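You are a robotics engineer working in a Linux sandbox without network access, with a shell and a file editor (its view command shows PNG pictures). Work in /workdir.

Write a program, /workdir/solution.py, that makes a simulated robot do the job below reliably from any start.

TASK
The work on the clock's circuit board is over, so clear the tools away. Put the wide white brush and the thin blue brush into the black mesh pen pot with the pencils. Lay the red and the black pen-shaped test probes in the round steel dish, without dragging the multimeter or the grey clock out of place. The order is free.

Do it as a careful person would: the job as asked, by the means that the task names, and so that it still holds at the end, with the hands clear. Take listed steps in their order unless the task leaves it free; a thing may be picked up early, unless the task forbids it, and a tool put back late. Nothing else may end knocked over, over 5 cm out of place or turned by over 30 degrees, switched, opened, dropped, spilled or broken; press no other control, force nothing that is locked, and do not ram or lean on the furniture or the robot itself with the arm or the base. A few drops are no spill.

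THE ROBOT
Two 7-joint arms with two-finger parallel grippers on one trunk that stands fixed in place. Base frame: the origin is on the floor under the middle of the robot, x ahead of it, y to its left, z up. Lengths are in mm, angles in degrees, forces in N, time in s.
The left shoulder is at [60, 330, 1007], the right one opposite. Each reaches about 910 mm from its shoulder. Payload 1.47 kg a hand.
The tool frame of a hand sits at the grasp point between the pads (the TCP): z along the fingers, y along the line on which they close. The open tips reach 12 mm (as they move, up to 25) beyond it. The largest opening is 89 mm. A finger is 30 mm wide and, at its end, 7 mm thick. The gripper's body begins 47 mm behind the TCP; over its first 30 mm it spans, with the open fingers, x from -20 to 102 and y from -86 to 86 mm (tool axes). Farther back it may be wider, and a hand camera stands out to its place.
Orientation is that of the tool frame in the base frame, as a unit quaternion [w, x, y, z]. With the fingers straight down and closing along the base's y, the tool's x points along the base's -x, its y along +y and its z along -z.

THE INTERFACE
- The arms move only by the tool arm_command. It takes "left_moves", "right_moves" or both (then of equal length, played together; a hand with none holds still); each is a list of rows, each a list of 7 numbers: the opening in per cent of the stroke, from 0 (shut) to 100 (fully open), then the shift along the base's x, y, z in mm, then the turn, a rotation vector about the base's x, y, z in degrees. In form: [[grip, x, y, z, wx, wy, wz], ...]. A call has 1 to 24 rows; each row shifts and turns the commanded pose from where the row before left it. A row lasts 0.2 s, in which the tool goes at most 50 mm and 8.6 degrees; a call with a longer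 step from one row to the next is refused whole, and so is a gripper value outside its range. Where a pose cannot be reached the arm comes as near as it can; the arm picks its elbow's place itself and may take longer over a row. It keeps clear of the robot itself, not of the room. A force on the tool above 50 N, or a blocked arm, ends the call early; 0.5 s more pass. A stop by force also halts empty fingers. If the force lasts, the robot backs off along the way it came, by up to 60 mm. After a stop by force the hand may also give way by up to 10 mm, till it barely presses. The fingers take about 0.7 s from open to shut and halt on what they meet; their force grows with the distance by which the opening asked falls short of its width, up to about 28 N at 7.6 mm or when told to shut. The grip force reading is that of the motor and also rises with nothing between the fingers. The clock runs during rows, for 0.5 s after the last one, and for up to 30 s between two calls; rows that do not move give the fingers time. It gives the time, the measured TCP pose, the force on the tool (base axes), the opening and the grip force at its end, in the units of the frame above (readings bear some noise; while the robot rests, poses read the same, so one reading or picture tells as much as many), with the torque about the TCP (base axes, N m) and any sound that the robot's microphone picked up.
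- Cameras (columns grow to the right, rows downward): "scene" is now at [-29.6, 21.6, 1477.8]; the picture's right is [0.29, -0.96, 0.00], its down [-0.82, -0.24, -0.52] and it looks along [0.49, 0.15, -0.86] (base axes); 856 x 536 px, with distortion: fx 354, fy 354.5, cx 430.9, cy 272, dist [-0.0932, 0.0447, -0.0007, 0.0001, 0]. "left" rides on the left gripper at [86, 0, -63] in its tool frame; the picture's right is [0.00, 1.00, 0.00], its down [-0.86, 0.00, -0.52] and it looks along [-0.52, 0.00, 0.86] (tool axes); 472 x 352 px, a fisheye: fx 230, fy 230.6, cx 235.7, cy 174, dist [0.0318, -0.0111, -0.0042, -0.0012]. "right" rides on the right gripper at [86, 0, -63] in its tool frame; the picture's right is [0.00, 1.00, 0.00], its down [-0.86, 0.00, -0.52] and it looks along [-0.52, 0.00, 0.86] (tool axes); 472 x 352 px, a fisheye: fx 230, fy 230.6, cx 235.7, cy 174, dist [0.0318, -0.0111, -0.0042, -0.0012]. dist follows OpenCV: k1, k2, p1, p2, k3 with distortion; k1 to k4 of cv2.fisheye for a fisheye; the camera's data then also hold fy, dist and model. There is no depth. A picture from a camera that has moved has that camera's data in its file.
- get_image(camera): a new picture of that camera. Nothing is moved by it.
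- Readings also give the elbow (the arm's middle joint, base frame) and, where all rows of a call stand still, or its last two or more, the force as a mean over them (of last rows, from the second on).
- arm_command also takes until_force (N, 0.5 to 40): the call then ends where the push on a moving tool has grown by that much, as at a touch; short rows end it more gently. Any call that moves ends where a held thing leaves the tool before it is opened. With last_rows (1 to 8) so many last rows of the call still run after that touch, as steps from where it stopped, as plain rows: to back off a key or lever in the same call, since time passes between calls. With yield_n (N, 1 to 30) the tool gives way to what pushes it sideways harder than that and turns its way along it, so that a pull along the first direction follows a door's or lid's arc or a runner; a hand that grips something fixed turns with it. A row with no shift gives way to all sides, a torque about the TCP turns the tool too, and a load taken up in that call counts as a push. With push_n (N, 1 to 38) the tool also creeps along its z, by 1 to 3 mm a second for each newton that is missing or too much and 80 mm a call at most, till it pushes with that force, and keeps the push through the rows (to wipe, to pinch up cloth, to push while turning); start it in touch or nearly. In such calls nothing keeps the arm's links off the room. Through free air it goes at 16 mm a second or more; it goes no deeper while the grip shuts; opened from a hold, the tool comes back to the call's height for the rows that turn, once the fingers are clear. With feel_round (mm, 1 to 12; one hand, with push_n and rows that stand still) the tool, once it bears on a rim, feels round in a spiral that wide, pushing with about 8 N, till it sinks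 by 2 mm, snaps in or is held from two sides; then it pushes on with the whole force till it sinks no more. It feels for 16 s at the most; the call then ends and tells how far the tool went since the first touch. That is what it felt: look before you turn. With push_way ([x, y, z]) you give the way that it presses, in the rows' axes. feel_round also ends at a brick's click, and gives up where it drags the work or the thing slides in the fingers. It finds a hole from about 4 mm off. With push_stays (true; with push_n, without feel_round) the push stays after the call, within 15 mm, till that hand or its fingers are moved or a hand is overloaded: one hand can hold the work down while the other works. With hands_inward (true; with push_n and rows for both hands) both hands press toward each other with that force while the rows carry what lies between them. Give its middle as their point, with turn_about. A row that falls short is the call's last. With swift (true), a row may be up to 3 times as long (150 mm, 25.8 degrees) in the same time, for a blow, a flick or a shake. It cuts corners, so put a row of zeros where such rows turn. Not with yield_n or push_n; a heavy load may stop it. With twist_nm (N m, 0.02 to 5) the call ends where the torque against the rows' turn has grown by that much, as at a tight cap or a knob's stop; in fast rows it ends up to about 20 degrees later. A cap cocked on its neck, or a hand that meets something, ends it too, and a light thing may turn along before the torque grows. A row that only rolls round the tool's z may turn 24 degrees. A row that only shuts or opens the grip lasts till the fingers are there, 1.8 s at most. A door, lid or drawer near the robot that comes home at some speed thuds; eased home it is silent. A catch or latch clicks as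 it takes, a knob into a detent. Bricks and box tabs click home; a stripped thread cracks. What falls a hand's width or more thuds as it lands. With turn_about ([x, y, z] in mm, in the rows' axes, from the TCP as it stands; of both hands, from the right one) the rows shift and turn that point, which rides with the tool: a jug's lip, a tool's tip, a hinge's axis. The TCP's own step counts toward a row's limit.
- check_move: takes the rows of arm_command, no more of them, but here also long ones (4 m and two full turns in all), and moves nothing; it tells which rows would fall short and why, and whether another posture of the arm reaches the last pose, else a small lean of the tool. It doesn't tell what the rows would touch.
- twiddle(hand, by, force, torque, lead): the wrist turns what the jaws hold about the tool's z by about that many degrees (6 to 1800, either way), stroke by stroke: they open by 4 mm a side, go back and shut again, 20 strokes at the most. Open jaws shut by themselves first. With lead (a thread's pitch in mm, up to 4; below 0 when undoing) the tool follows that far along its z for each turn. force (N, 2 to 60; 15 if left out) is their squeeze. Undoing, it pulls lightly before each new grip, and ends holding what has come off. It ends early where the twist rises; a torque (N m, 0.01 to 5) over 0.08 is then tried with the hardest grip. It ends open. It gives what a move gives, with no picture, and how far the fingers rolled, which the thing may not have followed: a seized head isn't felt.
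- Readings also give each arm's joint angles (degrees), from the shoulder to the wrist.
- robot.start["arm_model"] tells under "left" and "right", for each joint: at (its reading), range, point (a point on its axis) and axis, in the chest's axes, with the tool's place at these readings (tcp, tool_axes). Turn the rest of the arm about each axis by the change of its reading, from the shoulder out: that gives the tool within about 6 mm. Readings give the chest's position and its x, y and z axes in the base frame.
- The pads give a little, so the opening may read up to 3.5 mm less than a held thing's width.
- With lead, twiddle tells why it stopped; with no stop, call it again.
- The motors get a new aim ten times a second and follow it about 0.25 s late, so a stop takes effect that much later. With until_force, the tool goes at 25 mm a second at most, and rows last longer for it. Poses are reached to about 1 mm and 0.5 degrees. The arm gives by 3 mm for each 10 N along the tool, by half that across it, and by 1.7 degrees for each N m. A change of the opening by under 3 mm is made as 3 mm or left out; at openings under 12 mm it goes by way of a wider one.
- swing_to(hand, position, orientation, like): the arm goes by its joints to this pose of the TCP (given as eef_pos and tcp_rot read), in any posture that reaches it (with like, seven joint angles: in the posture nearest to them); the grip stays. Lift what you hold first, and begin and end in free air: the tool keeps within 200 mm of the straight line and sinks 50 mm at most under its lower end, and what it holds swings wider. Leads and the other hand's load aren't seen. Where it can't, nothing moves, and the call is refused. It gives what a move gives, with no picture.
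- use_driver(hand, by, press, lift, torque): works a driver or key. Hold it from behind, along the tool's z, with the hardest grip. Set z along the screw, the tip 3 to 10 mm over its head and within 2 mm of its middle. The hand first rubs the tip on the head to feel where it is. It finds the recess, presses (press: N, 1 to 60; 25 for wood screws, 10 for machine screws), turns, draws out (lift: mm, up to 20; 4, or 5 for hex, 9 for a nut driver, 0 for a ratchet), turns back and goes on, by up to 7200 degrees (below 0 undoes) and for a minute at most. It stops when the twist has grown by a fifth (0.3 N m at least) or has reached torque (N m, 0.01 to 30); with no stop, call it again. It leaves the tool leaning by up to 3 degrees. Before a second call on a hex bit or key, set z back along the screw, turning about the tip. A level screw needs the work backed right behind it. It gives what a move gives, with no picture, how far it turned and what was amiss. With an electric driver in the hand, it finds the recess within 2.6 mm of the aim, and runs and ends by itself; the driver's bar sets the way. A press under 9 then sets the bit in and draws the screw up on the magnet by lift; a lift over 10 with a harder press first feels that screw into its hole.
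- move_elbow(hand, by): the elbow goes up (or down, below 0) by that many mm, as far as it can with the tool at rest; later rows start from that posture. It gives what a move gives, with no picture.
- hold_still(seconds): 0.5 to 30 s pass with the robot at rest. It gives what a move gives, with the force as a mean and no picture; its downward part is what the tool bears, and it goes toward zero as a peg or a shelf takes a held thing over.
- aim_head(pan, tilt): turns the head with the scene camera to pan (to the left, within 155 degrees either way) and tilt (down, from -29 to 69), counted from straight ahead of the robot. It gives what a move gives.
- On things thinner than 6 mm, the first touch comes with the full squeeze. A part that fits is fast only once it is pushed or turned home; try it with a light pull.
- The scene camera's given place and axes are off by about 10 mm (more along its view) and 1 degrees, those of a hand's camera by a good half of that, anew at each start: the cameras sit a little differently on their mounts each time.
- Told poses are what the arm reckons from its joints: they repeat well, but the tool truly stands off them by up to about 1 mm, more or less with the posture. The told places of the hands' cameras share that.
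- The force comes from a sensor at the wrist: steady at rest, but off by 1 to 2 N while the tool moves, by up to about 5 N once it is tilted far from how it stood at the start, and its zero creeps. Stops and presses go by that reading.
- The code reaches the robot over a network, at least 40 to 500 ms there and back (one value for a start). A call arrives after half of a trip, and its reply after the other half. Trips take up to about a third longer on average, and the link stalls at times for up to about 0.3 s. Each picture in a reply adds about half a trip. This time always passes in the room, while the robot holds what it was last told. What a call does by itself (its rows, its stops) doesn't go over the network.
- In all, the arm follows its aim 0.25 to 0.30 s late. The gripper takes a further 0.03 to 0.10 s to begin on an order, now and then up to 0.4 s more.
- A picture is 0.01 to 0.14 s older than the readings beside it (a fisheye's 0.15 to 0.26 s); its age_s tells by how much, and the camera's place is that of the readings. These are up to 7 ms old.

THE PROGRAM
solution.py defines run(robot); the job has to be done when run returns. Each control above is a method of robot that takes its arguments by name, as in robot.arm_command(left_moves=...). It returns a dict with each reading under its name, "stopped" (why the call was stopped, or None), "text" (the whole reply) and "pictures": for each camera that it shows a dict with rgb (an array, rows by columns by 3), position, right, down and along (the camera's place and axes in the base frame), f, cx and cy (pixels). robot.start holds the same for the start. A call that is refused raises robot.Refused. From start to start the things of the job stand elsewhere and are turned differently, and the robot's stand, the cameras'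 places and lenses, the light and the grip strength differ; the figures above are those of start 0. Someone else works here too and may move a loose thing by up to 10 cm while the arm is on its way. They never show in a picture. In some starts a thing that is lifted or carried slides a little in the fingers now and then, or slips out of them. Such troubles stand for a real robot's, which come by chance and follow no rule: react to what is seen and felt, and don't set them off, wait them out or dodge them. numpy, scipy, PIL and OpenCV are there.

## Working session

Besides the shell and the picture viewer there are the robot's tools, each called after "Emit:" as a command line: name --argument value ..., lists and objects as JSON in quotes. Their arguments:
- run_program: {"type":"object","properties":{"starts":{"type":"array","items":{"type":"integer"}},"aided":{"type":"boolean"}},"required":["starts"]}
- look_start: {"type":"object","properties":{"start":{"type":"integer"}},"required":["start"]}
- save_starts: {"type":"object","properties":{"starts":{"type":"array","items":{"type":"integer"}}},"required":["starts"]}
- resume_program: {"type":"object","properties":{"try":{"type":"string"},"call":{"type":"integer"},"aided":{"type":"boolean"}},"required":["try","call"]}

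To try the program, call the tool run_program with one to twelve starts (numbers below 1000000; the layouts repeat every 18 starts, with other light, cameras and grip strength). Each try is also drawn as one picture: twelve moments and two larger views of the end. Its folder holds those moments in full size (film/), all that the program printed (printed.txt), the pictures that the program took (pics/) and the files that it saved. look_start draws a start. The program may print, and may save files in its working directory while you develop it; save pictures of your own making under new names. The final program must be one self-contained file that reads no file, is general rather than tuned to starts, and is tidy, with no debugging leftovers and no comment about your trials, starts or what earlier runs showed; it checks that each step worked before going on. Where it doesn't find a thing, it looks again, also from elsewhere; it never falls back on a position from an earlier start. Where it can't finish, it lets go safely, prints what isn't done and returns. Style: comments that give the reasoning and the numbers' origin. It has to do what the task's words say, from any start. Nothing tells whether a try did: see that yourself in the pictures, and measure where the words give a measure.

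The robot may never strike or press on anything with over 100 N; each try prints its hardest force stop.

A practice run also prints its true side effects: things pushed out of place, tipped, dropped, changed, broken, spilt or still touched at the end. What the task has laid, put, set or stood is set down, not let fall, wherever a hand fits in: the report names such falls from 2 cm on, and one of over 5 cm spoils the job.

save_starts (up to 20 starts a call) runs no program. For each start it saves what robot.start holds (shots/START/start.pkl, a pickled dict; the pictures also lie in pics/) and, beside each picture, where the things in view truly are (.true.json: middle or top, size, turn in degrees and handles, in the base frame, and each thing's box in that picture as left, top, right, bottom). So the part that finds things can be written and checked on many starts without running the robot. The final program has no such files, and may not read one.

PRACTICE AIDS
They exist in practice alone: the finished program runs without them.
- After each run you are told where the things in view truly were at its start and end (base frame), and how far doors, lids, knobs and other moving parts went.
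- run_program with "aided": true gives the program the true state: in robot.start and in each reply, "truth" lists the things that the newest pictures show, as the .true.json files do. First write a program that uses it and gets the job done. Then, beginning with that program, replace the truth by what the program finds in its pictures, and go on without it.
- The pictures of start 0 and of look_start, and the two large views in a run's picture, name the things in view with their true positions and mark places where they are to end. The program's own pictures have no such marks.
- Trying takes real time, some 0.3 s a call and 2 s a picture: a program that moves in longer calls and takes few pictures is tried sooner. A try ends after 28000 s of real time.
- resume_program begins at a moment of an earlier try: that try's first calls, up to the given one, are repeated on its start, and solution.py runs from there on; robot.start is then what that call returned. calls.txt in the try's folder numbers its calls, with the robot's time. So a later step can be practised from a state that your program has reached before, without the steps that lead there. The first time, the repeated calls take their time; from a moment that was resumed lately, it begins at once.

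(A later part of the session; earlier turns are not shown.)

```bash
cd /workdir && cat src/c_find.py src/d_arm.py
```

```text
# ---------------------------------------------------------------------------------- finding things

NOT_BESIDE = {"black": "not mat"}     # black only tells where plain mat lies on both sides


def seen_by(views, colour, points):
    """One row of samples per view."""
    return np.array([view.sample(colour, points) for view in views])


def stick_scores(shape, views, centres, axes):
    """For each pose, how much more the parts show their colours than their flanks do.

    Returns the scores and, per pose, in how many views the whole stick is seen (a fraction).
    """
    total, weight, trust = 0.0, 0.0, 1.0
    sideways = np.array([np.cross(axes, unit(centres - view.position)) for view in views])
    # Seen end on, all of a stick falls on one spot, so such a view tells nothing.
    broadside = ramp(norm(sideways), 0.2, 0.5)[..., None]
    # Colour bleeds by a pixel or two, hence the flanks lie three pixels outside.
    margins = [3 * norm(centres.mean(0) - view.position) / view.picture["f"] for view in views]
    for part, (start, end, half, colour) in enumerate(shape.parts):
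        along = np.linspace(start, end, int((end - start) / 4) + 2)
        line = centres[:, None] + along[:, None] * axes[:, None]
        points = []
        for side, margin in zip(unit(sideways), margins):
            facing = (side @ shape.wide) ** 2 if shape.wide else np.ones(len(side))
            seen_half = np.sqrt(facing * half ** 2 + (1 - facing) * min(half, shape.half_height) ** 2)
            across = np.outer(seen_half, [0, -0.9, 0.9, -1, 1]) + [0, 0, 0, -margin, margin]
            points.append(line[:, :, None] + across[:, None, :, None] * side[:, None, None])
        values = np.array([np.concatenate([view.sample(colour, p[:, :, :3]),
                                           view.sample(NOT_BESIDE.get(colour, colour), p[:, :, 3:])], -1)
                           for view, p in zip(views, points)])
        seen = np.isfinite(values).all(-1) * broadside
        sums = (seen[..., None] * np.nan_to_num(values)).sum(2)
        # The weaker edge and the stronger flank count: so the score peaks on the centre line, and
        # the border of a broad thing scores nothing.
        ridge = (0.6 * sums[..., 0] + 0.4 * sums[..., 1:3].min(-1)
                 - 0.75 * sums[..., 3:].max(-1) - 0.25 * sums[..., 3:].min(-1))
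        total = total + ridge.sum(0) * (end - start) / len(along)
        weight = weight + seen.sum((0, 2)) * (end - start) / len(along)
        if part in shape.telling:
            trust = trust * (0.4 + 0.6 * ramp((ridge.sum(0) + 0.3) / (seen.sum((0, 2)) + 1), 0, 0.3))
    length = sum(end - start for start, end, _, _ in shape.parts)
    cover = weight / length
    for start, end, colour in shape.gaps:
        line = centres[:, None] + np.linspace(start, end, 5)[:, None] * axes[:, None]
        total = total - 0.6 * (end - start) * np.nansum(broadside * seen_by(views, colour, line), (0, 2)) / 5
    # What is mostly hidden must not win on the strength of a few pixels.
    return trust * total / (length * np.maximum(cover, 0.5 * len(views))), cover


def refine(guess, views, directions, spread, ground=None, slide=True):
    """Move both ends of a stick along the given directions till it fits best (cross-entropy search).

    The ends stay on or above the ground, a function that gives its height at points.
    """
    shape, random = guess.shape, np.random.default_rng(0)
    directions = np.array(directions, float)
    ends = guess.line()[[0, -1]]

    def poses(x):
        moved = ends + x[:, :1, None] * guess.axis + x[:, 1:].reshape(len(x), 2, -1) @ directions
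        if ground:
            moved[..., 2] = np.maximum(moved[..., 2], ground(moved) + shape.half_height)
        return moved.mean(1), unit(moved[:, 1] - moved[:, 0])

    mean = np.zeros(1 + 2 * len(directions))
    scatter = spread ** 2 * np.diag([4.0 if slide else 1e-6] + [1.0] * (len(mean) - 1))
    for _ in range(5 + 2 * len(mean)):
        x = mean + random.standard_normal((70, len(mean))) @ np.linalg.cholesky(scatter).T
        steps = x[np.argsort(stick_scores(shape, views, *poses(x))[0])[-12:]] - mean
        mean, scatter = mean + steps.mean(0), 0.6 * steps.T @ steps / len(steps) + 0.3 * scatter
    centre, axis = poses(mean[None])
    return Stick(shape, centre[0], axis[0], stick_scores(shape, views, centre, axis)[0][0])


def best_of(shape, views, centres, axes, count):
    """The best of many poses, leaving out those that nearly repeat a better one."""
    scores = np.concatenate([stick_scores(shape, views, centres[i:i + 500], axes[i:i + 500])[0]
                             for i in range(0, len(centres), 500)])
    sticks = []
    for i in np.argsort(-scores)[:60 * count]:
        stick = Stick(shape, centres[i], axes[i], scores[i])
        if len(sticks) < count and all(stick.apart(other) > 15 for other in sticks):
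            sticks.append(stick)
    return sticks


def find_lying(shape, views, ground, bears, xs, ys):
    """Search a grid of 2 mm for a stick that lies on the ground or on the clutter.

    The function bears tells in which poses a stick could be at rest.
    """
    floor = np.min(ground(grid(xs, ys, 0)))
    start, end, half, colour = shape.parts[0]
    u = grid(*[np.arange(-(end - start) / 2 - 8, (end - start) / 2 + 9, 2.0)] * 2, 0)
    u -= u.mean((0, 1))
    centres, axes = [], []
    # A ridge filter of the main part's size is run over planes from the ground to the clutter's top.
    for height in (shape.half_height, 16, 28, 40):
        plane = grid(xs, ys, floor + height)
        flat, beside = [(np.nansum(v, 0) / np.maximum(np.isfinite(v).sum(0), 0.5 * len(views))).astype(np.float32)
                        for v in (seen_by(views, c, plane) for c in (colour, NOT_BESIDE.get(colour, colour)))]
        best, angles = np.full(flat.shape, -1.0), np.zeros(flat.shape)
        for angle in range(0, 180, 6):
            along, across = np.abs(u @ heading(angle)) < (end - start) / 2, u @ heading(angle + 90)
            bands = [along * np.exp(-((across - offset) / width) ** 2)
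                     for offset, width in ((0, 0.7 * half + 1), (half + 5.5, 2), (-half - 5.5, 2))]
            middle, left, right = [cv2.filter2D(image, -1, band / band.sum())
                                   for image, band in zip((flat, beside, beside), bands)]
            ridge = middle - np.maximum(left, right)
            angles[ridge > best] = angle
            best = np.maximum(best, ridge)
        peaks = np.argwhere(best == cv2.dilate(best, np.ones((7, 7))))
        for i, j in sorted(peaks, key=lambda peak: -best[tuple(peak)])[:8]:
            for sign, shift, slope in product((1, -1), (-24, -12, 0, 12, 24), (-0.2, 0, 0.2) if height > 10 else (0,)):
                axes.append(unit(sign * heading(angles[i, j]) + slope * UP))
                centres.append(plane[i, j] + (shift - (start + end) / 2) * axes[-1])
    centres, axes = np.array(centres), np.array(axes)
    borne = bears(shape, centres, axes)
    if not borne.any():
        return Stick(shape, centres[0], axes[0])
    best = max((settle(guess, views, ground, bears) for guess in best_of(shape, views, centres[borne], axes[borne], 3)),
               key=lambda stick: stick.score)
    # The line is the easy part; where the stick ends on it, and which way it points, is tried anew.
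    line = best.at(np.arange(-40.0, 41, 4))
    again = [best_of(shape, views, line, np.tile(sign * best.axis, (len(line), 1)), 1)[0] for sign in (1, -1)]
    return max([settle(guess, views, ground, bears) for guess in again] + [best], key=lambda stick: stick.score)


def settle(guess, views, ground, bears):
    """Refine a guess both as lying on the ground, which is far likelier, and as raised off it."""
    shape, across = guess.shape, unit(np.cross(UP, guess.axis))
    raised = refine(guess, views, [across, UP], 4, ground)
    ends = raised.line()[[0, -1]]
    if (ends[:, 2] - ground(ends)).max() < shape.half_height + 4:    # less than the views can tell
        guess, raised.score = raised, 0.0
    sunk = Stick(shape, guess.centre * [1, 1, 0], unit(guess.axis * [1, 1, 0]))
    flat = refine(sunk, views, [across], 3, ground)
    for stick in (flat, raised):
        stick.score *= bears(shape, stick.centre, stick.axis)
    return raised if 0.88 * raised.score > flat.score else flat


def find_rolled(last, views, ground, bears):
    """Search round the pose in which a stick was let go; that it lies there counts as likelier."""
    across = unit(np.cross(UP, last.axis))
    centres = (last.at(np.arange(-12.0, 13, 4))[:, None] + np.arange(-24.0, 25, 2)[:, None] * across).reshape(-1, 3)
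    guess = best_of(last.shape, views, centres, np.tile(last.axis, (len(centres), 1)), 1)[0]
    stick = settle(guess, views, ground, bears)
    stick.score *= 1.25
    return stick


def find_standing(shape, views, pot):
    """Search the poses in which a stick stands on the pot's floor and leans on or in its rim."""
    spots = np.vstack([heading(np.arange(0, 360, step)) * r for r, step in ((34, 12), (24, 20), (12, 45))])
    feet = np.repeat(pot + spots + UP * (POT_FLOOR + 2), len(spots), 0)
    axes = unit(np.tile(pot + spots + UP * POT_HEIGHT, (len(spots), 1)) - feet)
    found = [refine(guess, views, np.eye(3)[:2], 3, slide=len(shape.parts) > 1)
             for guess in best_of(shape, views, feet + shape.half_length * axes, axes, 3)]
    return max(found, key=lambda stick: stick.score)


def find_raised(shape, views, ground, spot):
    """Search the space above a spot for a stick in any direction, as across or against the pot."""
    start, end, _, colour = shape.parts[0]
    space = spot + np.vstack([grid(*[np.arange(-140, 141, 4)] * 2, z).reshape(-1, 3) for z in range(10, 160, 4)])
    # Only points on the stick show its colour in all views; lines are drawn through pairs of them.
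    samples = seen_by(views, colour, space)
    points = space[np.argsort(np.where(np.isnan(samples), -0.4, -samples).max(0) - mean_seen(samples, 0))[:150]]
    first, second = np.random.default_rng(0).choice(points, (2, 400))
    axes = unit(second - first + 1e-3)
    support = (norm(np.cross(points - first[:, None], axes[:, None])) < 5).sum(1)
    poses = [(first[i] + sign * axes[i] * (shift - (start + end) / 2), sign * axes[i])
             for i, sign, shift in product(np.argsort(-support)[:40], (1, -1), range(-60, 61, 12))]
    centres, axes = map(np.array, zip(*poses))
    sunk = ground(centres) - (centres[:, 2] - shape.half_length * np.abs(axes[:, 2]))
    likely = sunk < max(8, sunk.min() + 1)
    best = max((refine(guess, views, frame(guess.axis, heading(20.0) + UP).T[:2], 3, ground)
                for guess in best_of(shape, views, centres[likely], axes[likely], 2)), key=lambda stick: stick.score)
    # One view does not tell how far away a thing is, so a second one has to bear it out.
    singly = sorted(stick_scores(shape, [view], best.centre[None], best.axis[None])[0][0] for view in views)
    return replace(best, score=min(best.score, singly[-2]))


def best_place(score, spots, step):
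    """The best of the spots, climbed from the eight best apart to a third of a millimetre."""
    values, results = score(spots), []
    for _ in range(8):
        place, fine = spots[np.argmax(values)], step
        values[norm(spots - place) < 2 * step] = -np.inf
        while fine > 0.4:
            fine /= 2
            near = place + grid(*[np.arange(-2, 3) * fine] * 2, 0).reshape(-1, 3)
            scores = score(near)
            place = near[np.argmax(scores)]
        results.append((scores.max(), place))
    return max(results, key=lambda result: result[0])


def rings(views, colour, spots, radii, height):
    """Samples on circles round each spot, by view, spot, bearing and radius."""
    offsets = heading(np.arange(0, 360, 12.0))[:, None] * np.array(radii, float)[:, None] + UP * height
    return seen_by(views, colour, spots[:, None, None] + offsets)


def share(values):
    """The mean over views and bearings, lessened where under half of them are in view."""
    return np.nansum(values, (0, 2)) / np.maximum(np.isfinite(values).sum((0, 2)), 0.5 * values[:, 0].size)


def mat_showing(views, spots):
    """What share of the pot's floor, were it at each spot, shows bare mat: about a quarter if it is 30 mm off."""
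    return share(rings(views, "mat", spots, (12, 22, 32), POT_FLOOR).mean(-1))


def find_pot(views, floor, xs, ys):
    """The mesh is all but transparent; the solid floor disc and the wire of the rim are not.

    Their contrast is capped, so that it has to be there all round. The pencils tell the pot from
    other round things. Only green is theirs alone, but one or two views may see that one end on.
    """
    colours = ("green",) if len(views) > 2 else ("green", "yellow")
    near_pencil = [cv2.dilate(blur(np.nan_to_num(sum(view.maps[c] for c in colours)), 1), np.ones((41, 41)))
                   for view in views]

    def score(spots):
        disc = rings(views, "dark", spots, (20, POT_RADIUS - 5, POT_RADIUS + 4), POT_FLOOR)
        rim = rings(views, "dark", spots, (POT_RADIUS - 5, POT_RADIUS - 0.5, POT_RADIUS + 4), POT_HEIGHT)
        contrasts = disc[..., :2].mean(-1) - disc[..., 2], rim[..., 1] - rim[..., ::2].mean(-1)
        pencil = mean_seen(np.array([view.read(image, spots + UP * 70) for view, image in zip(views, near_pencil)]), 0)
        trust = (0.15 + 0.35 * ramp(pencil, 0, 0.4)) * (1 - 0.5 * ramp(mat_showing(views, spots), 0.08, 0.25))
        return trust * sum(share(np.tanh(1.5 * contrast)) for contrast in contrasts)
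    return best_place(score, grid(xs, ys, floor).reshape(-1, 3), xs[1] - xs[0])


def find_dish(views, floor, xs, ys):
    """Steel mirrors the room, so it may be bright or dark; but it is never as blue as the mat."""
    def score(spots):
        rim = rings(views, "dull", spots, (DISH_RADIUS - 12, DISH_RADIUS - 3, DISH_RADIUS + 3), DISH_HEIGHT)
        edge = rings(views, "light", spots, (DISH_RADIUS - 1.5, DISH_RADIUS + 1.5), DISH_HEIGHT)
        return (0.5 * share(rim[..., :2].mean(-1) - rim[..., 2])
                + 0.5 * share(np.minimum(np.abs(edge[..., 0] - edge[..., 1]), 0.6)))
    return best_place(score, grid(xs, ys, floor).reshape(-1, 3), xs[1] - xs[0])


def clutter_heights(views, floor, xs, ys, without=None):
    """How high things may stand on each cell: a point through which a view sees the mat is empty.

    Cells that fewer than two views show are NaN. One stick may be left out of the clutter.
    """
    images = [view.without(without, 3.5, "mat", 1.0) for view in views]
    heights = np.zeros((len(xs), len(ys)))
    for height in np.arange(4.0, CLUTTER_HEIGHT + 1, 4.0):
        plane = grid(xs, ys, floor + height - 2)
        bare = np.max([np.nan_to_num(view.read(image, plane)) for view, image in zip(views, images)], 0)
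        heights[bare < 0.6] = height
    heights[np.isfinite(seen_by(views, "mat", grid(xs, ys, floor + 20))).sum(0) < 2] = np.nan
    return heights


def lead_traces(views, floor, xs, ys, without=None):
    """How surely a lead lies on each cell, or arches over it: two views must agree on the point."""
    images = [view.without(without, 0, "lead", 0.0) for view in views]
    samples = [[np.nan_to_num(view.read(image, grid(xs, ys, floor + height))) for view, image in zip(views, images)]
               for height in (2, 5, 8, 12)]
    return ramp(np.sort(samples, 1)[:, -2].max(0), 0.15, 0.45)


# ---------------------------------------------------------------------------------- the arms

EMPTY = 3.5             # shut fingers that read less hold a lead at the most
ROWS_PER_CALL = 24


class Setback(Exception):
    """A step did not work as planned; the job goes on with a fresh look."""


class Chain:
    """The kinematics of one arm, for many postures at a time."""

    def __init__(self, start, side):
        model, chest = start["arm_model"][side], np.array(start["chest position"])
        self.at, self.limits = np.array(model["at"]), np.array(model["range"])
        self.points, self.tcp = np.array(model["point"]) + chest, np.array(model["tcp"]) + chest
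        self.axes = unit(np.array(model["axis"], float))
        self.tool = Rotation.from_matrix(np.array(model["tool_axes"]).T).as_matrix()

    def forward(self, joints):
        """The TCP, the tool's orientation, and a point on each joint's axis with that axis."""
        rotation, shift = np.tile(np.eye(3), (len(joints), 1, 1)), np.zeros((len(joints), 3))
        points, axes = [], []
        for point, axis, angle in zip(self.points, self.axes, (joints - self.at).T):
            points.append(rotation @ point + shift)
            axes.append(rotation @ axis)
            rotation = rotation @ turn(axis, angle)
            shift = points[-1] - rotation @ point
        return rotation @ self.tcp + shift, rotation @ self.tool, np.stack(points, 1), np.stack(axes, 1)

    def inverse(self, positions, tools, joints=None, roll=0.0):
        """Postures for these poses, and which of them are sound.

        They start from the given joints, or else elbow up with the forearm rolled as given. The
        third joint stays as it starts, which keeps the elbow high above the desk.
        """
        if joints is None:
            wrist = positions - 247 * tools[:, :, 2] - self.points[0]       # 247 mm behind the TCP
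            joints = np.tile([0.0, 10, 0, 100, roll, 70, 0], (len(positions), 1))
            joints[:, 0] = np.degrees(np.arctan2(wrist[:, 1], wrist[:, 0])) * np.sign(self.axes[0, 2])
            twist = self.forward(joints)[1].transpose(0, 2, 1) @ tools
            joints[:, 6] = np.degrees(np.arctan2(twist[:, 1, 0] - twist[:, 0, 1], twist[:, 0, 0] + twist[:, 1, 1]))
            joints[:, 6] *= np.sign(self.axes[6] @ self.tool[:, 2])
        joints, free = np.array(np.broadcast_to(joints, (len(positions), 7)), float), [0, 1, 3, 4, 5, 6]
        for _ in range(18):
            position, tool, points, axes = self.forward(joints)
            # Damped least squares, in which 300 mm weigh as much as one radian.
            rotation = Rotation.from_matrix(tools @ tool.transpose(0, 2, 1)).as_rotvec()
            error = np.c_[(positions - position) / 300, rotation]
            slope = np.concatenate([np.cross(axes, position[:, None] - points) / 300, axes], 2)[:, free]
            step = np.degrees(np.linalg.solve(slope @ slope.transpose(0, 2, 1) + 1e-3 * np.eye(6),
                                              slope @ error[..., None])[..., 0])
            joints[:, free] += step * np.minimum(1, 25 / (np.abs(step).max(1, keepdims=True) + 1e-9))
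        joints = (joints + 180) % 360 - 180
        # The elbow is straight at 23 degrees and the wrist at 0; both are singular there.
        sound = (np.abs(error).max(1) < 3e-3) & (self.margin(joints) > 6) & (joints[:, 3] > 36) & (joints[:, 5] > 15)
        return joints, sound

    def margin(self, joints):
        return np.minimum(joints - self.limits[:, 0], self.limits[:, 1] - joints).min(-1)

    def links(self, joints):
        """Points along the arm from the elbow to the hand; the links are within 55 mm of them."""
        position, tool, points, _ = self.forward(joints)
        corners = np.stack([points[:, 3], points[:, 5], points[:, 6], position - 110 * tool[:, :, 2]], 1)
        share_of = np.linspace(0, 1, 7)[:, None, None, None]
        return np.concatenate(corners[:, :-1] + share_of * (corners[:, 1:] - corners[:, :-1]), 1)


class Arm:
    """One arm with its gripper and its camera."""

    def __init__(self, robot, side):
        self.robot, self.side, self.chain = robot, side, Chain(robot.start, side)
        self.grip = 100.0
        self.held = None            # the stick in the fingers, in the tool frame
        self.mount, self.palette = np.zeros(6), None
        self.note(robot.start)

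    def note(self, reply):
        w, x, y, z = reply[f"{self.side}_tcp_rot"]
        self.position = np.array(reply[f"{self.side}_eef_pos"], float)
        self.tool = Rotation.from_quat([x, y, z, w]).as_matrix()
        self.joints = np.array(reply[f"{self.side}_joint angles"], float)
        self.gap = reply[f"{self.side}_finger_gap"]
        self.stopped = reply.get("stopped")

    def rows(self, poses, step, angle):
        """The rows that lead through the poses, none longer than the step or the angle."""
        rows, position, tool = [], self.position, self.tool
        for next_position, next_tool in poses:
            shift = next_position - position
            rotation = Rotation.from_matrix(next_tool @ tool.T).as_rotvec(degrees=True)
            count = int(max(1, np.ceil(norm(shift) / step), np.ceil(norm(rotation) / angle)))
            rows += [[self.grip, *(shift / count).tolist(), *(rotation / count).tolist()]] * count
            position, tool = next_position, next_tool
        return rows

    def send(self, rows, **options):
        try:
            self.note(self.robot.arm_command(**{f"{self.side}_moves": rows}, **options))
        except self.robot.Refused as refusal:
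            raise Setback(f"the robot refused a move: {refusal}")

    def command(self, rows, **options):
        """Play the rows; tells whether they were broken off for no good reason."""
        for i in range(0, len(rows), ROWS_PER_CALL):
            self.send(rows[i:i + ROWS_PER_CALL], **options)
            # The robot also halts when a lead slides off the fingers. Only their gap, once they
            # have had time to close, tells whether the tool itself is gone.
            halted = "left the tool" in (self.stopped or "")
            if halted:
                self.send([[self.grip, 0, 0, 0, 0, 0, 0]] * 2)
            if self.held and self.gap < EMPTY:
                name, self.held = self.held.shape.name, None
                raise Setback(f"the {name} slipped out of the fingers")
            if halted or self.stopped:
                return halted
        return False

    def move(self, poses, step, angle, **options):
        """Go through the poses, and take the way up again after a needless halt."""
        for _ in range(5):
            if not self.command(self.rows(poses, step, angle), **options):
                break
            away = [norm(position - self.position) + angle_between(tool, self.tool) for position, tool in poses]
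            poses = poses[np.argmin(away):]

    def follow(self, poses, step=25, angle=5):
        """Go through these poses in free air."""
        self.move(poses, step, angle)
        position, tool = poses[-1]
        if norm(self.position - position) > 8 or angle_between(self.tool, tool) > 4:
            raise Setback(f"the {self.side} arm fell short of its pose")

    def feel(self, position, force, step):
        """Go straight toward the position till the tool touches something; tells whether it did."""
        self.move([(position, self.tool)], step, 5, until_force=force)
        return bool(self.stopped)

    def press(self):
        """Bear on the ground with some 8 N. Tips that merely touch it ride up over a thin brush."""
        self.command([[self.grip, 0, 0, -5, 0, 0, 0]])

    def withdraw(self, rise):
        """Draw the empty hand away: a level one goes backward first, off the brush that it stood up."""
        back = self.position - 55 * self.tool[:, 2] * (self.tool[2, 2] > -0.7)
        self.command(self.rows([(back, self.tool)], 12, 5) + [[self.grip, 0, 0, rise / 4, 0, 0, 0]] * 4)

    def can_follow(self, poses):
        """Ask the robot, which picks the elbow's place itself, whether it gets through the poses."""
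        stride = int(np.ceil(len(poses) / 20))
        rows = self.rows(poses[::-stride][::-1], np.inf, np.inf)
        return not self.robot.check_move(**{f"{self.side}_moves": rows}).get(f"{self.side} hand would fall short")

    def swing(self, joints):
        """Go to a posture by the joints; tells whether the robot took the order."""
        position, tool = [value[0] for value in self.chain.forward(joints[None])[:2]]
        x, y, z, w = Rotation.from_matrix(tool).as_quat().tolist()
        try:
            self.note(self.robot.swing_to(hand=self.side, position=position.tolist(),
                                          orientation=[w, x, y, z], like=joints.tolist()))
        except self.robot.Refused:
            return False
        if norm(self.position - position) > 10:
            raise Setback(f"the {self.side} arm was stopped on its way")
        return True

    def jaws(self, gap):
        self.grip = float(np.clip(gap / 0.889, 0, 100))     # the stroke is 88.9 mm
        if gap > 0:
            self.held = None
        self.command([[self.grip, 0, 0, 0, 0, 0, 0]] * 2)

    def look(self):
        # A picture is up to a quarter of a second older than its pose, so the arm has to be at rest.
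        self.note(self.robot.hold_still(seconds=0.5))
        view = View(self.robot.get_image(camera=self.side)["pictures"][self.side], self.position, self.tool, self.gap)
        view.remount(self.mount)
        if self.palette:
            view.classify(self.palette)
        return view

    def held_stick(self):
        """What the fingers hold, in the base frame."""
        return Stick(self.held.shape, self.position + self.tool @ self.held.centre, self.tool @ self.held.axis)

    def hold(self, stick):
        self.held = in_tool(stick, self.position, self.tool)


def in_tool(stick, position, tool):
    return Stick(stick.shape, (stick.centre - position) @ tool, stick.axis @ tool)
```

```bash
cd /workdir && cat src/e_desk.py src/f_plan.py; cat build.py dev/hooks.py
```

```text
# ---------------------------------------------------------------------------------- the desk

def outline_distance(points, centre, outline):
    """The distance from a body of revolution whose wall runs through these (radius, height) pairs."""
    flat = np.stack([norm(points[..., :2] - centre[:2]), points[..., 2] - centre[2]], -1)
    distance = np.inf
    for a, b in zip(np.array(outline[:-1]), np.array(outline[1:])):
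        along = np.clip((flat - a) @ (b - a) / ((b - a) @ (b - a)), 0, 1)
        distance = np.minimum(distance, norm(flat - a - along[..., None] * (b - a)))
    return distance


class Desk:
    """What is known of the desk: the mat, the clutter on it, the two containers and the sticks."""

    xs, ys = np.arange(360.0, 940, 2), np.arange(-380.0, 700, 2)    # all that the arms reach of it

    def __init__(self, floor):
        self.floor = floor
        self.heights = np.full((len(self.xs), len(self.ys)), CLUTTER_HEIGHT)
        self.leads = np.zeros_like(self.heights)
        self.front, self.right, self.left = self.xs[0], self.ys[0], self.ys[-1]
        self.pot = self.dish = self.field = None
        self.sticks = {}

    def window(self, spot, reach, step=2):
        """The grid's coordinates within reach of a spot."""
        return [values[np.abs(values - middle) <= reach][::step // 2]
                for values, middle in zip((self.xs, self.ys), spot)]

    def map_clutter(self, views, xs, ys, without=None):
        """Renew the maps of heights and leads in a window; what the views do not show stays as it was."""
        heights = clutter_heights(views, self.floor, xs, ys, without)
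        cells = np.ix_(np.isin(self.xs, xs), np.isin(self.ys, ys))
        self.heights[cells] = np.where(np.isnan(heights), self.heights[cells], heights)
        # The edges of broad things are thin dark lines too.
        broad = cv2.morphologyEx(np.uint8(self.heights[cells] > 12), cv2.MORPH_OPEN, np.ones((7, 7)))
        self.leads[cells] = lead_traces(views, self.floor, xs, ys, without) * (1 - cv2.dilate(broad, np.ones((9, 9))))
        self.field = None

    def find_edges(self):
        """The mat's edges, from patches of bare mat at least 30 mm wide."""
        bare = cv2.morphologyEx(np.uint8(self.heights == 0), cv2.MORPH_OPEN, np.ones((15, 15)))
        i, j = np.nonzero(bare)
        if len(i) < 10000:
            raise Setback("the mat was not found")
        # The mat's printed border, 10 mm wide, does not count as bare.
        self.front, self.right = self.xs[i.min()] - 10, self.ys[j.min()] - 10
        self.left = self.right + MAT_WIDTH

    def clutter_distance(self, points):
        """The distance from the mapped clutter, negative inside it. Leads are too low to count."""
        if self.field is None:
            heights, cells = self.heights * (self.heights > 12), grid(self.xs, self.ys, 0)
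            heights[self.xs < self.front] = 0
            for centre, radius in ((self.pot, POT_RADIUS), (self.dish, DISH_RADIUS)):
                if centre is not None:
                    heights[norm(cells[..., :2] - centre[:2]) < radius + 4] = 0
            solid = heights[..., None] > np.arange(0, CLUTTER_HEIGHT + 40, 4)
            outside, inside = [distance_transform_edt(part, (2, 2, 4)) for part in (~solid, solid)]
            self.field = (outside - inside).astype(np.float32)
        index = (points - [self.xs[0], self.ys[0], self.floor + 2]) / [2, 2, 4]
        return map_coordinates(self.field, np.moveaxis(index, -1, 0), order=1, mode="nearest") - 1

    def things_distance(self, points, ignore=None):
        """The distance from the containers' walls and from all sticks but the one being handled."""
        distance = np.full(points.shape[:-1], 99.0)
        if self.pot is not None:
            wall = outline_distance(points, self.pot, [(POT_RADIUS - 1, 0), (POT_RADIUS - 1, POT_HEIGHT)])
            distance = np.minimum(distance, wall - 2)
        if self.dish is not None:
            outline = [(DISH_FLOOR_RADIUS, DISH_FLOOR), (DISH_RADIUS - 1, DISH_HEIGHT)]
            wall = outline_distance(points, self.dish, outline)
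            distance = np.minimum(distance, wall - 1)
        for shape, stick in self.sticks.items():
            if shape is not ignore:
                distance = np.minimum(distance, stick.distance(points) - shape.half_width)
        return distance

    def room_distance(self, points):
        """Only the mat is mapped; what stands round it is kept clear of as blocks along its edges."""
        far = 1e4
        blocks = [((self.front + 110, -far, -far), (far, self.right - 35, self.floor + 150)),     # jug
                  ((self.front + 230, -far, -far), (far, self.right - 170, far)),                 # computer
                  ((self.front + 460, -far, -far), (far, far, far)),                              # screen, lamp
                  ((-far, self.left + 85, -far), (far, far, far)),                                # wall
                  ((-far, self.left - 110, -far), (self.front - 20, far, self.floor + 160))]      # bed
        return np.min([norm(points - np.clip(points, low, high)) for low, high in blocks], 0)

    def mat(self, points):
        """The mat's height under the points."""
        return np.full(points.shape[:-1], self.floor)

    def bowl(self, points):
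        """How high the points of a thing in the dish must be: over its floor, its wall or its rim."""
        radius = norm(points[..., :2] - self.dish[:2])
        return self.floor + np.interp(radius, [DISH_FLOOR_RADIUS, DISH_RADIUS], [DISH_FLOOR, DISH_HEIGHT])

    def over_dish(self, points):
        return self.dish is not None and norm(points[..., :2] - self.dish[:2]) < DISH_RADIUS

    def ground(self, points):
        """The height of the mat, or of the dish's floor, under the points."""
        return self.mat(points) + DISH_FLOOR * self.over_dish(points)

    def cell(self, cells, points):
        """What a map of the desk holds at the points."""
        index = (points[..., :2] - [self.xs[0], self.ys[0]]) / 2
        return map_coordinates(cells, np.moveaxis(index, -1, 0), order=0, mode="nearest")

    def bears(self, shape, centres, axes):
        """Which poses are those of a stick at rest: on the desk, and nowhere near afloat."""
        points = centres[..., None, :] + np.linspace(-1, 1, 15)[:, None] * shape.half_length * axes[..., None, :]
        under = self.floor + self.cell(self.heights, points)
        if self.dish is not None:
            under = np.where(self.over_dish(points), self.bowl(points), under)
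        return ((centres[..., 0] > self.front - 10)
                & (centres[..., 2] < self.floor + CLUTTER_HEIGHT + shape.half_height + 2)
                & ((points[..., 2] - under).min(-1) < shape.half_height + 12))


# ---------------------------------------------------------------------------------- planning

@dataclass(frozen=True)
class Handling:
    """How a tool is gripped and where it belongs."""
    side: str           # the arm on its container's side
    home: str
    span: tuple         # where along it the fingers may go for putting it away: from, best, to
    width: float        # what the fingers then read
    faint: float        # the score from which it counts as seen in its container


# A brush is held by its ferrule, so that the fingers end above the pot's rim when its handle
# stands on the floor. A probe is held on the even part of its body, behind the collar.
# Steel gives less contrast than the mat, and in the pot things hide each other, so a tool scores
# less there. Only the blue brush has a colour that nothing else in its container has.
HANDLING = {BLACK_PROBE: Handling("left", "dish", (-38, -8, 6), 8.5, 0.22),
            RED_PROBE: Handling("left", "dish", (-38, -8, 6), 8.5, 0.21),
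            BLUE_BRUSH: Handling("right", "pot", (38, 54, 62), 6.0, 0.11),
            WHITE_BRUSH: Handling("right", "pot", (40, 45, 50), 26.0, 0.24)}
PAD_END = 23.2          # beyond the TCP; the pads end 2 mm short of the finger tips
HOVER = 85.0            # the height above a grip from which the hand looks and to which it lifts
SPARE = 13.0            # how much wider than a thing the fingers open round it


@dataclass
class Pose:
    """A planned pose of the tool, reached in a straight line from the posture that lies above it."""
    position: np.ndarray
    tool: np.ndarray
    above: np.ndarray
    approach: np.ndarray        # from the pose to that posture
    gap: float                  # the fingers' opening on that line
    cost: float


def shortfall(clearance, wanted):
    """The cost of having less than is wanted.

    Costs only rank the choices: about 10 is a slight drawback, and about 100 a risk of touching.
    """
    return np.maximum(wanted - clearance, 0) ** 2


class Planner:
    """Chooses postures and ways for one arm."""

    def __init__(self, arm, other, desk):
        self.arm, self.other, self.desk, self.chain = arm, other, desk, arm.chain

    def hand(self, positions, tools, gap):
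        return positions[..., None, :] + hand_points(round(gap)) @ tools.swapaxes(-1, -2)

    def body_clearance(self, joints):
        """Of the arm's links (55 mm in radius) from the desk, the room and the other arm, per posture."""
        links = self.chain.links(joints)
        camera = self.other.position + self.other.tool @ CAMERA_AT
        others = np.vstack([self.other.chain.links(self.other.joints[None])[0], self.other.position, camera])
        position, tool = self.chain.forward(joints)[:2]
        mine = np.concatenate([links, position[:, None], (position + tool @ CAMERA_AT)[:, None]], 1)
        return np.min([(self.desk.room_distance(links) - 55).min(1),
                       (links[..., 2] - 55 - self.desk.floor - CLUTTER_HEIGHT).min(1) + 10,
                       (self.desk.things_distance(links[:, :-7]) - 55).min(1),
                       norm(mine[:, :, None] - others).min((1, 2)) - 130], 0)

    def free_clearance(self, joints, gap, held=None):
        """Of the arm, the hand and what it holds from everything, per posture."""
        positions, tools = self.chain.forward(joints)[:2]
        points = self.hand(positions, tools, gap)[:, ::3]
        if held:
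            points = np.concatenate([points, positions[:, None] + held.line(8) @ tools.swapaxes(1, 2)], 1)
        distance = np.min([self.desk.things_distance(points, held and held.shape), self.desk.room_distance(points),
                           points[..., 2] - self.desk.floor - CLUTTER_HEIGHT], 0)
        return np.minimum(distance.min(1), self.body_clearance(joints))

    def route(self, start, goal, gap, held=None):
        """The lowest way by the joints that is clear, as postures, or None.

        A straight line between the postures is arched by raising the shoulder. Near its ends the
        way need only be as clear as the ends are.
        """
        t = np.linspace(0, 1, max(4, int(np.abs(goal - start).max() / 4) + 2))
        for arch in (0, 4, 9, 16, 25):
            way = start + t[:, None] * (goal - start)
            way[:, 1] -= arch * np.sin(np.pi * t) ** 0.6
            check = np.unique(np.linspace(0, len(t) - 1, 17).astype(int))
            clearance = self.free_clearance(way[check], gap, held)
            wanted = np.minimum(22, np.minimum(clearance[0] - 3 + 70 * t, clearance[-1] - 3 + 70 * (1 - t)))
            if (clearance >= wanted[check]).all():
                return way
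        return None

    def travel(self, joints, start=None):
        """How far the joints have to go; those at the shoulder sweep the most room and count most."""
        start = self.arm.joints if start is None else start
        return np.abs(joints - start) @ [1, 1, 0.5, 0.5, 0.6, 0.6, 0.5]

    def viewpoint(self, target, places):
        """A posture whose camera looks at the target from one of the places, the earlier the better."""
        cases = list(product(range(len(places)), np.arange(0, 360, 20.0)))
        index, bearing = np.array([c[0] for c in cases]), np.array([c[1] for c in cases])
        cameras = np.array(places)[index]
        # The camera looks 31 degrees off the fingers; the target goes 9 degrees nearer to the
        # picture's upper edge, since the fingers fill its lower part.
        sight = unit(target - cameras)
        level = frame(sight, heading(10.0) + 0.3 * UP)
        tools = level @ turn(UP, bearing) @ turn(np.array([0, 1.0, 0]), 22.0)
        joints, sound = self.chain.inverse(cameras - tools @ CAMERA_AT, tools)
        cost = (60 * index + self.travel(joints) * 0.5 + 250 * (1 + tools[:, 2, 2])
                + shortfall(self.chain.margin(joints), 15))
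        for i in np.argsort(cost):
            if sound[i] and self.free_clearance(joints[i][None], 89)[0] > 25:
                return joints[i]
        return None

    def clear_steps(self, positions, shape):
        """Through how many of the positions the hand gets, as it is turned and opened, close over the desk."""
        hand = self.hand(positions, self.arm.tool, self.arm.gap)
        # A lead that arches up is mapped as clutter too, but only as a thin one.
        clear = ((self.desk.things_distance(hand, shape).min(1) > 3) & (self.desk.clutter_distance(hand).min(1) > -6)
                 & (self.desk.room_distance(hand).min(1) > 3))
        return int(np.cumprod(clear).sum())

    def widest(self, positions, shape, gap):
        """How far the fingers can go on opening at all of the positions, 8 mm clear of other things."""
        for wider in np.arange(gap + 8, 89, 8):
            if self.desk.things_distance(self.hand(positions, self.arm.tool, wider), shape).min() < 8:
                break
            gap = wider
        return gap

    def reachable(self, positions, tools, approaches, rolls=(0,)):
        """(index, posture above, cost) of the poses for which the whole approach is within reach."""
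        found = []
        for roll in rolls:
            low, low_sound = self.chain.inverse(positions, tools, roll=roll)
            high, high_sound = self.chain.inverse(positions + approaches, tools, low)
            # Near a joint's limit, a straight elbow or a straight wrist, the arm follows rows badly.
            cost = 0.1 * (shortfall(np.minimum(self.chain.margin(low), self.chain.margin(high)), 18)
                          + shortfall(np.minimum(low[:, 3], high[:, 3]), 48) + shortfall(high[:, 5], 35))
            sound = low_sound & high_sound & (np.abs(high - low).max(1) < 60) & (low[:, 4] * roll >= 0)
            if sound.any():
                sound[sound] = np.minimum(self.body_clearance(low[sound]), self.body_clearance(high[sound])) > 0
            found += [(i, high[i], cost[i]) for i in np.flatnonzero(sound)]
        return found

    def grips(self, stick, span, gap, least_cost):
        """Ways to take the stick from above."""
        shape, desk = stick.shape, self.desk
        cases = np.array(list(product(np.arange(span[0], span[2] + 1, 4.0 if span[2] - span[0] < 60 else 10.0),
< truncated 2 characters >                                    (1, -1), (0, 4, -4, 8, -8, 14, -14, 22, -22), (0, 4, -4, 8, -8, 14, -14))))
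        along, side, pitch, roll = cases.T
        across = unit(np.cross(UP, stick.axis))
        downward = turn(stick.axis, roll) @ turn(across, pitch) @ np.cross(across, stick.axis)
        tools = frame(downward, side[:, None] * stick.axis)
        # The stick goes 9 mm deep between the pads, or as deep as the ground lets the tips go.
        positions = stick.at(along) - downward * (tip_reach(gap) - 9)
        corners = np.array(list(product((-15, 15), (-gap / 2 - 7, gap / 2 + 7), [25])))     # of the finger tips
        tips = positions[:, None] + corners @ tools.swapaxes(1, 2)
        positions[:, 2] += np.maximum(0, desk.ground(stick.at(along)) - tips[..., 2].min(1))
        # The length of stick that lies well within the pads decides how firmly it is held.
        inside = (stick.at(along[:, None] + np.arange(-20, 21)) - positions[:, None]) @ tools
        bite = ((np.abs(inside[..., 0]) < 15) & (inside[..., 2] < PAD_END)).sum(1)
        # What is as thin as the blue brush needs both tips flat on the ground: with a roll, one finger
        # may pass over it; with a pitch, only the pads' corners hold it, and worst if they barely dip.
        thin = stick.at(along)[:, 2] - desk.ground(stick.at(along)) < 4.5
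        askew = 10 * roll ** 2 + np.interp(np.abs(pitch), [0, 4, 8], [0, 70, 25])
        cost = (least_cost + 0.02 * (along - span[1]) ** 2 + 0.04 * pitch ** 2 + 0.15 * roll ** 2
                + thin * askew + 0.25 * shortfall(bite, 24))
        # A lead that is gripped along with a probe may tow the meter: this is its length in the jaws' way.
        jaws = grid(np.arange(-17, 18, 2), np.arange(-gap / 2 - 7, gap / 2 + 8, 2), PAD_END).reshape(-1, 3)
        cost += 2 * desk.cell(desk.leads, positions[:, None] + jaws @ tools.swapaxes(1, 2)).sum(1)
        grips, keep = [], np.flatnonzero(bite >= 6)
        for i, above, strain in self.reachable(positions[keep], tools[keep], np.tile(UP * HOVER, (len(keep), 1))):
            grips.append(Pose(positions[keep[i]], tools[keep[i]], above, UP * HOVER, gap, cost[keep[i]] + strain))
        for grip in grips:
            hand = self.hand(grip.position, grip.tool, gap)
            swept = hand + np.arange(0, 4)[:, None, None] * grip.approach / 3
            things = min(desk.things_distance(swept[:, ::2], shape).min(), desk.room_distance(hand[::4]).min())
            body = hand[hand_points(round(gap))[:, 2] < -40]
            clutter = min(desk.clutter_distance(hand).min(), (body[:, 2] - desk.floor).min() - 8)
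            # The map also shows clutter where the mat is merely hidden, so that never rules a grip out.
            grip.cost += (4 * shortfall(things, 7) + 1000 * (things < 1) + shortfall(max(clutter, -2), 6)
                          + 80 * ramp(clutter, -2, -10))
        return [grip for grip in grips if grip.cost < 1000]

    def placing(self, held, goals, start, gap, shunned=(), stay=0.0):
        """The best pose that brings the held stick to one of the goals, and the way there.

        A goal is (middle, axis, the way the fingers should point, approach, cost). With stay, each
        millimetre and degree that the hand has to go from its start costs that much.
        """
        desk = self.desk
        centres, axes, pointing, approaches, costs = [np.array(column) for column in zip(*goals)]
        tools = frame(axes, pointing) @ frame(held.axis, UP).T
        positions = centres - tools @ held.centre
        upright = abs(axes[0, 2]) > 0.7
        rolls = (90, -90) if upright else (0,)      # a level hand needs the forearm rolled, either way
        here, facing = self.chain.forward(start[None])[:2]
        costs = costs + stay * (norm(positions + approaches - here) + angle_between(tools, facing[0]))
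        poses = [Pose(positions[i], tools[i], above, approaches[i], gap,
                      costs[i] + strain + 0.1 * self.travel(above, start))
                 for i, above, strain in self.reachable(positions, tools, approaches, rolls)]
        best, routes = None, 0
        for pose in sorted(poses, key=lambda pose: pose.cost):
            if (best and pose.cost >= best[0].cost) or routes > 25:
                break
            if any(norm(pose.position - place) < 8 for place in shunned):
                continue
            moves = [0 * UP, pose.approach / 6, pose.approach / 3]
            if upright:     # the open hand leaves a standing brush upward, then backward
                moves += [moves[-1] - 25 * pose.tool[:, 2], moves[-1] - 50 * pose.tool[:, 2]]
            hand = self.hand(pose.position + np.array(moves), pose.tool, gap)[:, ::2]
            clearance = min(desk.things_distance(hand, held.shape).min(), desk.room_distance(hand[:, ::2]).min(),
                            desk.clutter_distance(hand[0]).min() + 8,
                            hand[..., 2].min() - desk.floor + 8 * (not upright))
            pose.cost += 0.6 * shortfall(clearance, 16 if upright else 6)
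            if (clearance < 2 and upright) or (best and pose.cost >= best[0].cost):
                continue
            routes += 1
            way = self.route(start, pose.above, 25, held)
            if way is not None:
                best = pose, way
        return best

    def in_dish(self, stick):
        """Goals on the dish's floor, side by side, with the leads leaving toward the desk's front edge.

        The black lead often lies across the red probe and is taken along by it. To spare the meter,
        the red probe gets the side next to it, and a probe that is over the dish is hardly turned.
        """
        goals, desk, shape = [], self.desk, stick.shape
        wanted = unit(stick.axis * [1, 1, 0]) if desk.over_dish(stick.centre) else heading(15.0)
        side = -14 if shape is RED_PROBE else 14
        for bearing, offset in product(np.arange(5, 360, 10.0), (-24, -14, 0, 14, 24)):
            # 8 degrees nose down, it rests on its tip and collar before its lead has to bend over the rim.
            axis, shift = unit(heading(bearing) - 0.14 * UP), offset * heading(bearing + 90)
            centre = desk.dish + shift + UP * (DISH_FLOOR + shape.half_height + 4)
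            others = [other.distance(Stick(shape, centre, axis).line()).min() for other in desk.sticks.values()
                      if other.shape is not shape]
            cost = 60 * (1 - axis @ wanted) + 0.05 * (shift[1] - side) ** 2 + 0.5 * shortfall(min(others + [99]), 22)
            goals.append((centre, axis, -UP, UP * 60, cost))
        return goals

    def in_pot(self, shape):
        """Goals in the pot, handle down, in the room left by what stands there, leaning to the rim."""
        desk, radius = self.desk, shape.parts[0][2]
        stands = []
        for bearing, foot_radius, swing in product(np.arange(0, 360, 15.0), (12, 17, 22), (0, -25, 25)):
            foot = desk.pot + foot_radius * heading(bearing) + UP * POT_FLOOR
            rim = desk.pot + (POT_RADIUS - radius - 8) * heading(bearing + swing) + UP * POT_HEIGHT
            axis = unit(rim - foot)
            line = foot + np.arange(0, 2 * shape.half_length, 4)[:, None] * axis
            others = [stick.distance(line).min() - other.parts[0][2] for other, stick in desk.sticks.items()
                      if other is not shape]
            cost = 0.4 * shortfall(min(others + [99]) - radius, 14) + 0.02 * (foot_radius - 17) ** 2
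            stands.append((cost, bearing, foot + shape.half_length * axis, axis))
        chosen = []
        for stand in sorted(stands, key=lambda stand: stand[0]):
            if len(chosen) < 10 and all(norm(stand[2] - other[2]) > 7 for other in chosen):
                chosen.append(stand)
        # The approach starts with the foot above the pencils, which end 135 mm over the mat.
        # A hand that points to the right would hide the pot from the other hand's camera.
        return [(centre, axis, heading(bearing), axis * 145 / axis[2], cost + 0.02 * shortfall(bearing, 0))
                for (cost, _, centre, axis), bearing in product(chosen, np.arange(-50, 131, 10.0))]

    def on_mat(self, stick):
        """Goals on bare mat close by, well within reach, where the hand has room all along the stick."""
        desk, shape = self.desk, stick.shape
        spots = grid(*desk.window(stick.centre, 260, 20), desk.floor + shape.half_height).reshape(-1, 3)
        spots = spots[norm(spots[:, :2] - self.chain.points[0, :2]) < 630]
        goals = []
        for bearing in np.arange(0, 360, 30.0):
            axis, across = heading(bearing), heading(bearing + 90)
            outline = (np.linspace(-1, 1, 25)[:, None, None] * (shape.half_length + 8) * axis
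                       + np.linspace(-1, 1, 7)[:, None] * (shape.half_width + 20) * across).reshape(-1, 3)
            points = spots[:, None] + outline
            room, heights = desk.things_distance(points, shape).min(1), desk.cell(desk.heights, points)
            cost = (0.15 * norm(spots - stick.centre) + 15 * (1 - axis @ stick.axis) + 0.05 * shortfall(room, 65)
                    + 300 * (heights > 0).mean(1))
            bare = (heights.max(1) <= 12) & (room > 10) & (points[..., 0].min(1) > desk.front + 10)
            goals += [(spots[i], axis, -UP, UP * 70, cost[i]) for i in np.flatnonzero(bare)]
        return sorted(goals, key=lambda goal: goal[-1])[:150]


import glob,sys
s=''.join(open(f).read() for f in sorted(glob.glob('/workdir/src/[a-z]_*.py')))
if 'final' not in sys.argv: s+=open('/workdir/dev/hooks.py').read()
for a in sys.argv[1:]:
    if a.endswith('.py'): s+=open(a).read()
open('/workdir/solution.py','w').write(s); compile(s,'solution.py','exec'); print(len(s.splitlines()),'lines')


# ==== DEV HOOKS
import builtins, pickle, time, traceback
np.set_printoptions(suppress=True, precision=1, linewidth=250)
_S = {'seen': [], 'n': 0, 'truth': {}, 't': 0, 'save': True}
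def _log(*a):
    with open('log.txt', 'a') as f: builtins.print('%5.0f' % _S['t'], *a, file=f)
def print(*a):
    _log('PRINT', *a); builtins.print('%.0f' % _S['t'], *a)
def _st(s): return 'None' if s is None else f'{s.shape.name} {s.centre} {np.round(s.axis*100).astype(int)} sc {s.score:.2f}'
def _wrap(cls, name, fmt):
    f = getattr(cls, name)
    def g(self, *a, **k):
        t = time.time()
        try: r = f(self, *a, **k)
        except Setback as e:
            _log(name, 'SETBACK', e); raise
        m = fmt(self, r, *a, **k)
        if m is not None: _log(name, m, '(%.0fs)' % (time.time() - t))
        return r
    setattr(cls, name, g)
_note = Arm.note
def _n(self, reply):
    _note(self, reply); _S['t'] = reply.get('t', 0); self.reply = reply
Arm.note = _n
class _R:
    def __init__(s, r): s.r = r
    def __getattr__(s, k): return getattr(s.r, k)
    def get_image(s, camera):
        r = s.r.get_image(camera=camera); _S['truth'] = r.get('truth') or []; return r
def _look(self, v):
    p = dict(v.picture); p.update(cam=self.side, truth=_S['truth'], mount=self.mount, held=None if not self.held else (self.held.shape.name, self.held.centre, self.held.axis),
                                  state={k: x for k, x in self.reply.items() if k not in ('pictures', 'truth', 'text')})
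    pickle.dump(p, open(f"p{_S['n']:03d}_{self.side}.pkl", 'wb')); _S['n'] += 1
    T = [(t['name'][:6], t['centre'], t.get('yaw'), t.get('tilt')) for t in _S['truth'] if any(w in t['name'] for w in ('probe', 'brush', 'pot', 'dish', 'multim', 'pencil'))]
    new = [t for t in T if t not in _S.setdefault('seen', [])]; _S['seen'] += new
    return f"p{_S['n']-1:03d} {self.side} cam {v.position} " + ' '.join(f"{n}{np.int32(c).tolist()}y{y:.0f}t{tl}" for n, c, y, tl in new)
_wrap(Arm, 'look', _look)
_a = lambda s: f"{s.side} {s.position} q {np.int32(s.joints)} gap {s.gap} F {s.reply[s.side+'_contact_force']} {s.stopped or ''} {s.reply.get('sound') or ''}"
_wrap(Arm, 'follow', lambda s, r, *a, **k: _a(s))
_wrap(Arm, 'feel', lambda s, r, p, *a: f"to {p} " + _a(s)[:130])
_wrap(Arm, 'swing', lambda s, r, q: None if r and np.abs(q - s.joints).max() < 12 else f"{r} want {np.int32(q)} " + _a(s))
_wrap(Arm, 'jaws', lambda s, r, g: _a(s) if g < 80 else None)
_wrap(Arm, 'can_follow', lambda s, r, p: None if r else 'NO')
_wrap(Job, 'find_home', lambda s, r, h, v, *a: f"{h} {r} {getattr(s.desk, h)} sc {_S.get('bp', 0):.2f} n{len(v)} " + (' '.join(_st(s.desk.sticks.get(p)) for p in PENCILS) if h == 'pot' and len(v) > 1 else ''))
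_wrap(Job, 'find_stick', lambda s, r, sh, *a: _st(r) + (f' home {s.is_home(r)}' if r else ' ' + sh.name))
_wrap(Job, 'choose_grip', lambda s, r, pl, st, home, *a: f"{pl.arm.side} {home} " + ('NONE' if r is None else f"grip {r.cost:.0f} gap {r.gap:.0f} s {(r.position-st.centre)@st.axis:.0f} {r.position} z {np.round(r.tool[:,2]*100)} x {np.round(r.tool[:,0]*100)} q {np.int32(r.above)}"))
_wrap(Job, 'see_in_hand', lambda s, r, arm, v: f"{arm.held.centre} {np.round(arm.held.axis*100)} world " + _st(arm.held_stick()))
_wrap(Job, 'pick_up', lambda s, r, arm, *a: f"held {arm.held.centre} {np.round(arm.held.axis*100)}")
_wrap(Job, 'lower', lambda s, r, arm, pose, home, *k: f"{r} cost {pose.cost:.0f} z {np.round(pose.tool[:,2]*100)} x {np.round(pose.tool[:,0]*100)} off {arm.position-pose.position} " + _st(arm.held_stick()))
_wrap(Planner, 'clear_steps', lambda s, r, p, sh: f'{r} of {len(p)}')
_wrap(Job, 'survey', lambda s, r: f"floor {s.desk.floor:.1f} edges {s.desk.front} {s.desk.right} {s.desk.left}")
_init = Job.__init__
def _i(self, robot): _init(self, robot); _S['job'] = self
Job.__init__ = _i
def _dump():
    J = _S['job']; d = J.desk
    pickle.dump(dict(desk={k: v for k, v in d.__dict__.items() if k not in ('field', 'sticks')}, sticks={k.name: (v.centre, v.axis) for k, v in d.sticks.items()},
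                     arms={h: dict(joints=a.joints, position=a.position, tool=a.tool, gap=a.gap, held=a.held and (a.held.shape.name, a.held.centre, a.held.axis)) for h, a in J.arms.items()}), open('s%04d.pkl' % _S['t'], 'wb'))
def _pre(name):
    f = getattr(Job, name)
    def g(self, *a, **k): _dump(); return f(self, *a, **k)
    setattr(Job, name, g)
for _x in ('put_away', 'hover', 'recover'): _pre(_x)
_wrap(Job, 'carry', lambda s, r, arm, way: 'clear %.0f elbow %s' % (s.planners[arm.side].body_clearance(arm.joints[None])[0], arm.reply[arm.side + '_elbow']))
_bp, _cal, _rf = best_place, calibrate, refine
def best_place(*a):
    r = _bp(*a); _S['bp'] = r[0]; return r
def calibrate(*a):
    r = _cal(*a); _log('calib', np.round(r[0], 2).tolist(), '%.1f %.2f' % r[1:]); return r
def refine(g, v, d, spread, *a, **k):
    r = _rf(g, v, d, spread, *a, **k)
    if spread == 2.5 or abs(norm(d[0]) - .4) < .01: _log('  seen', _st(r), 'apart %.1f' % r.apart(g))
    return r
_run = run
def run(robot):
    t = time.time()
    try: _run(_R(robot))
    except Exception:
        _log(traceback.format_exc()); raise
    _log('END real %.0f' % (time.time() - t))
```

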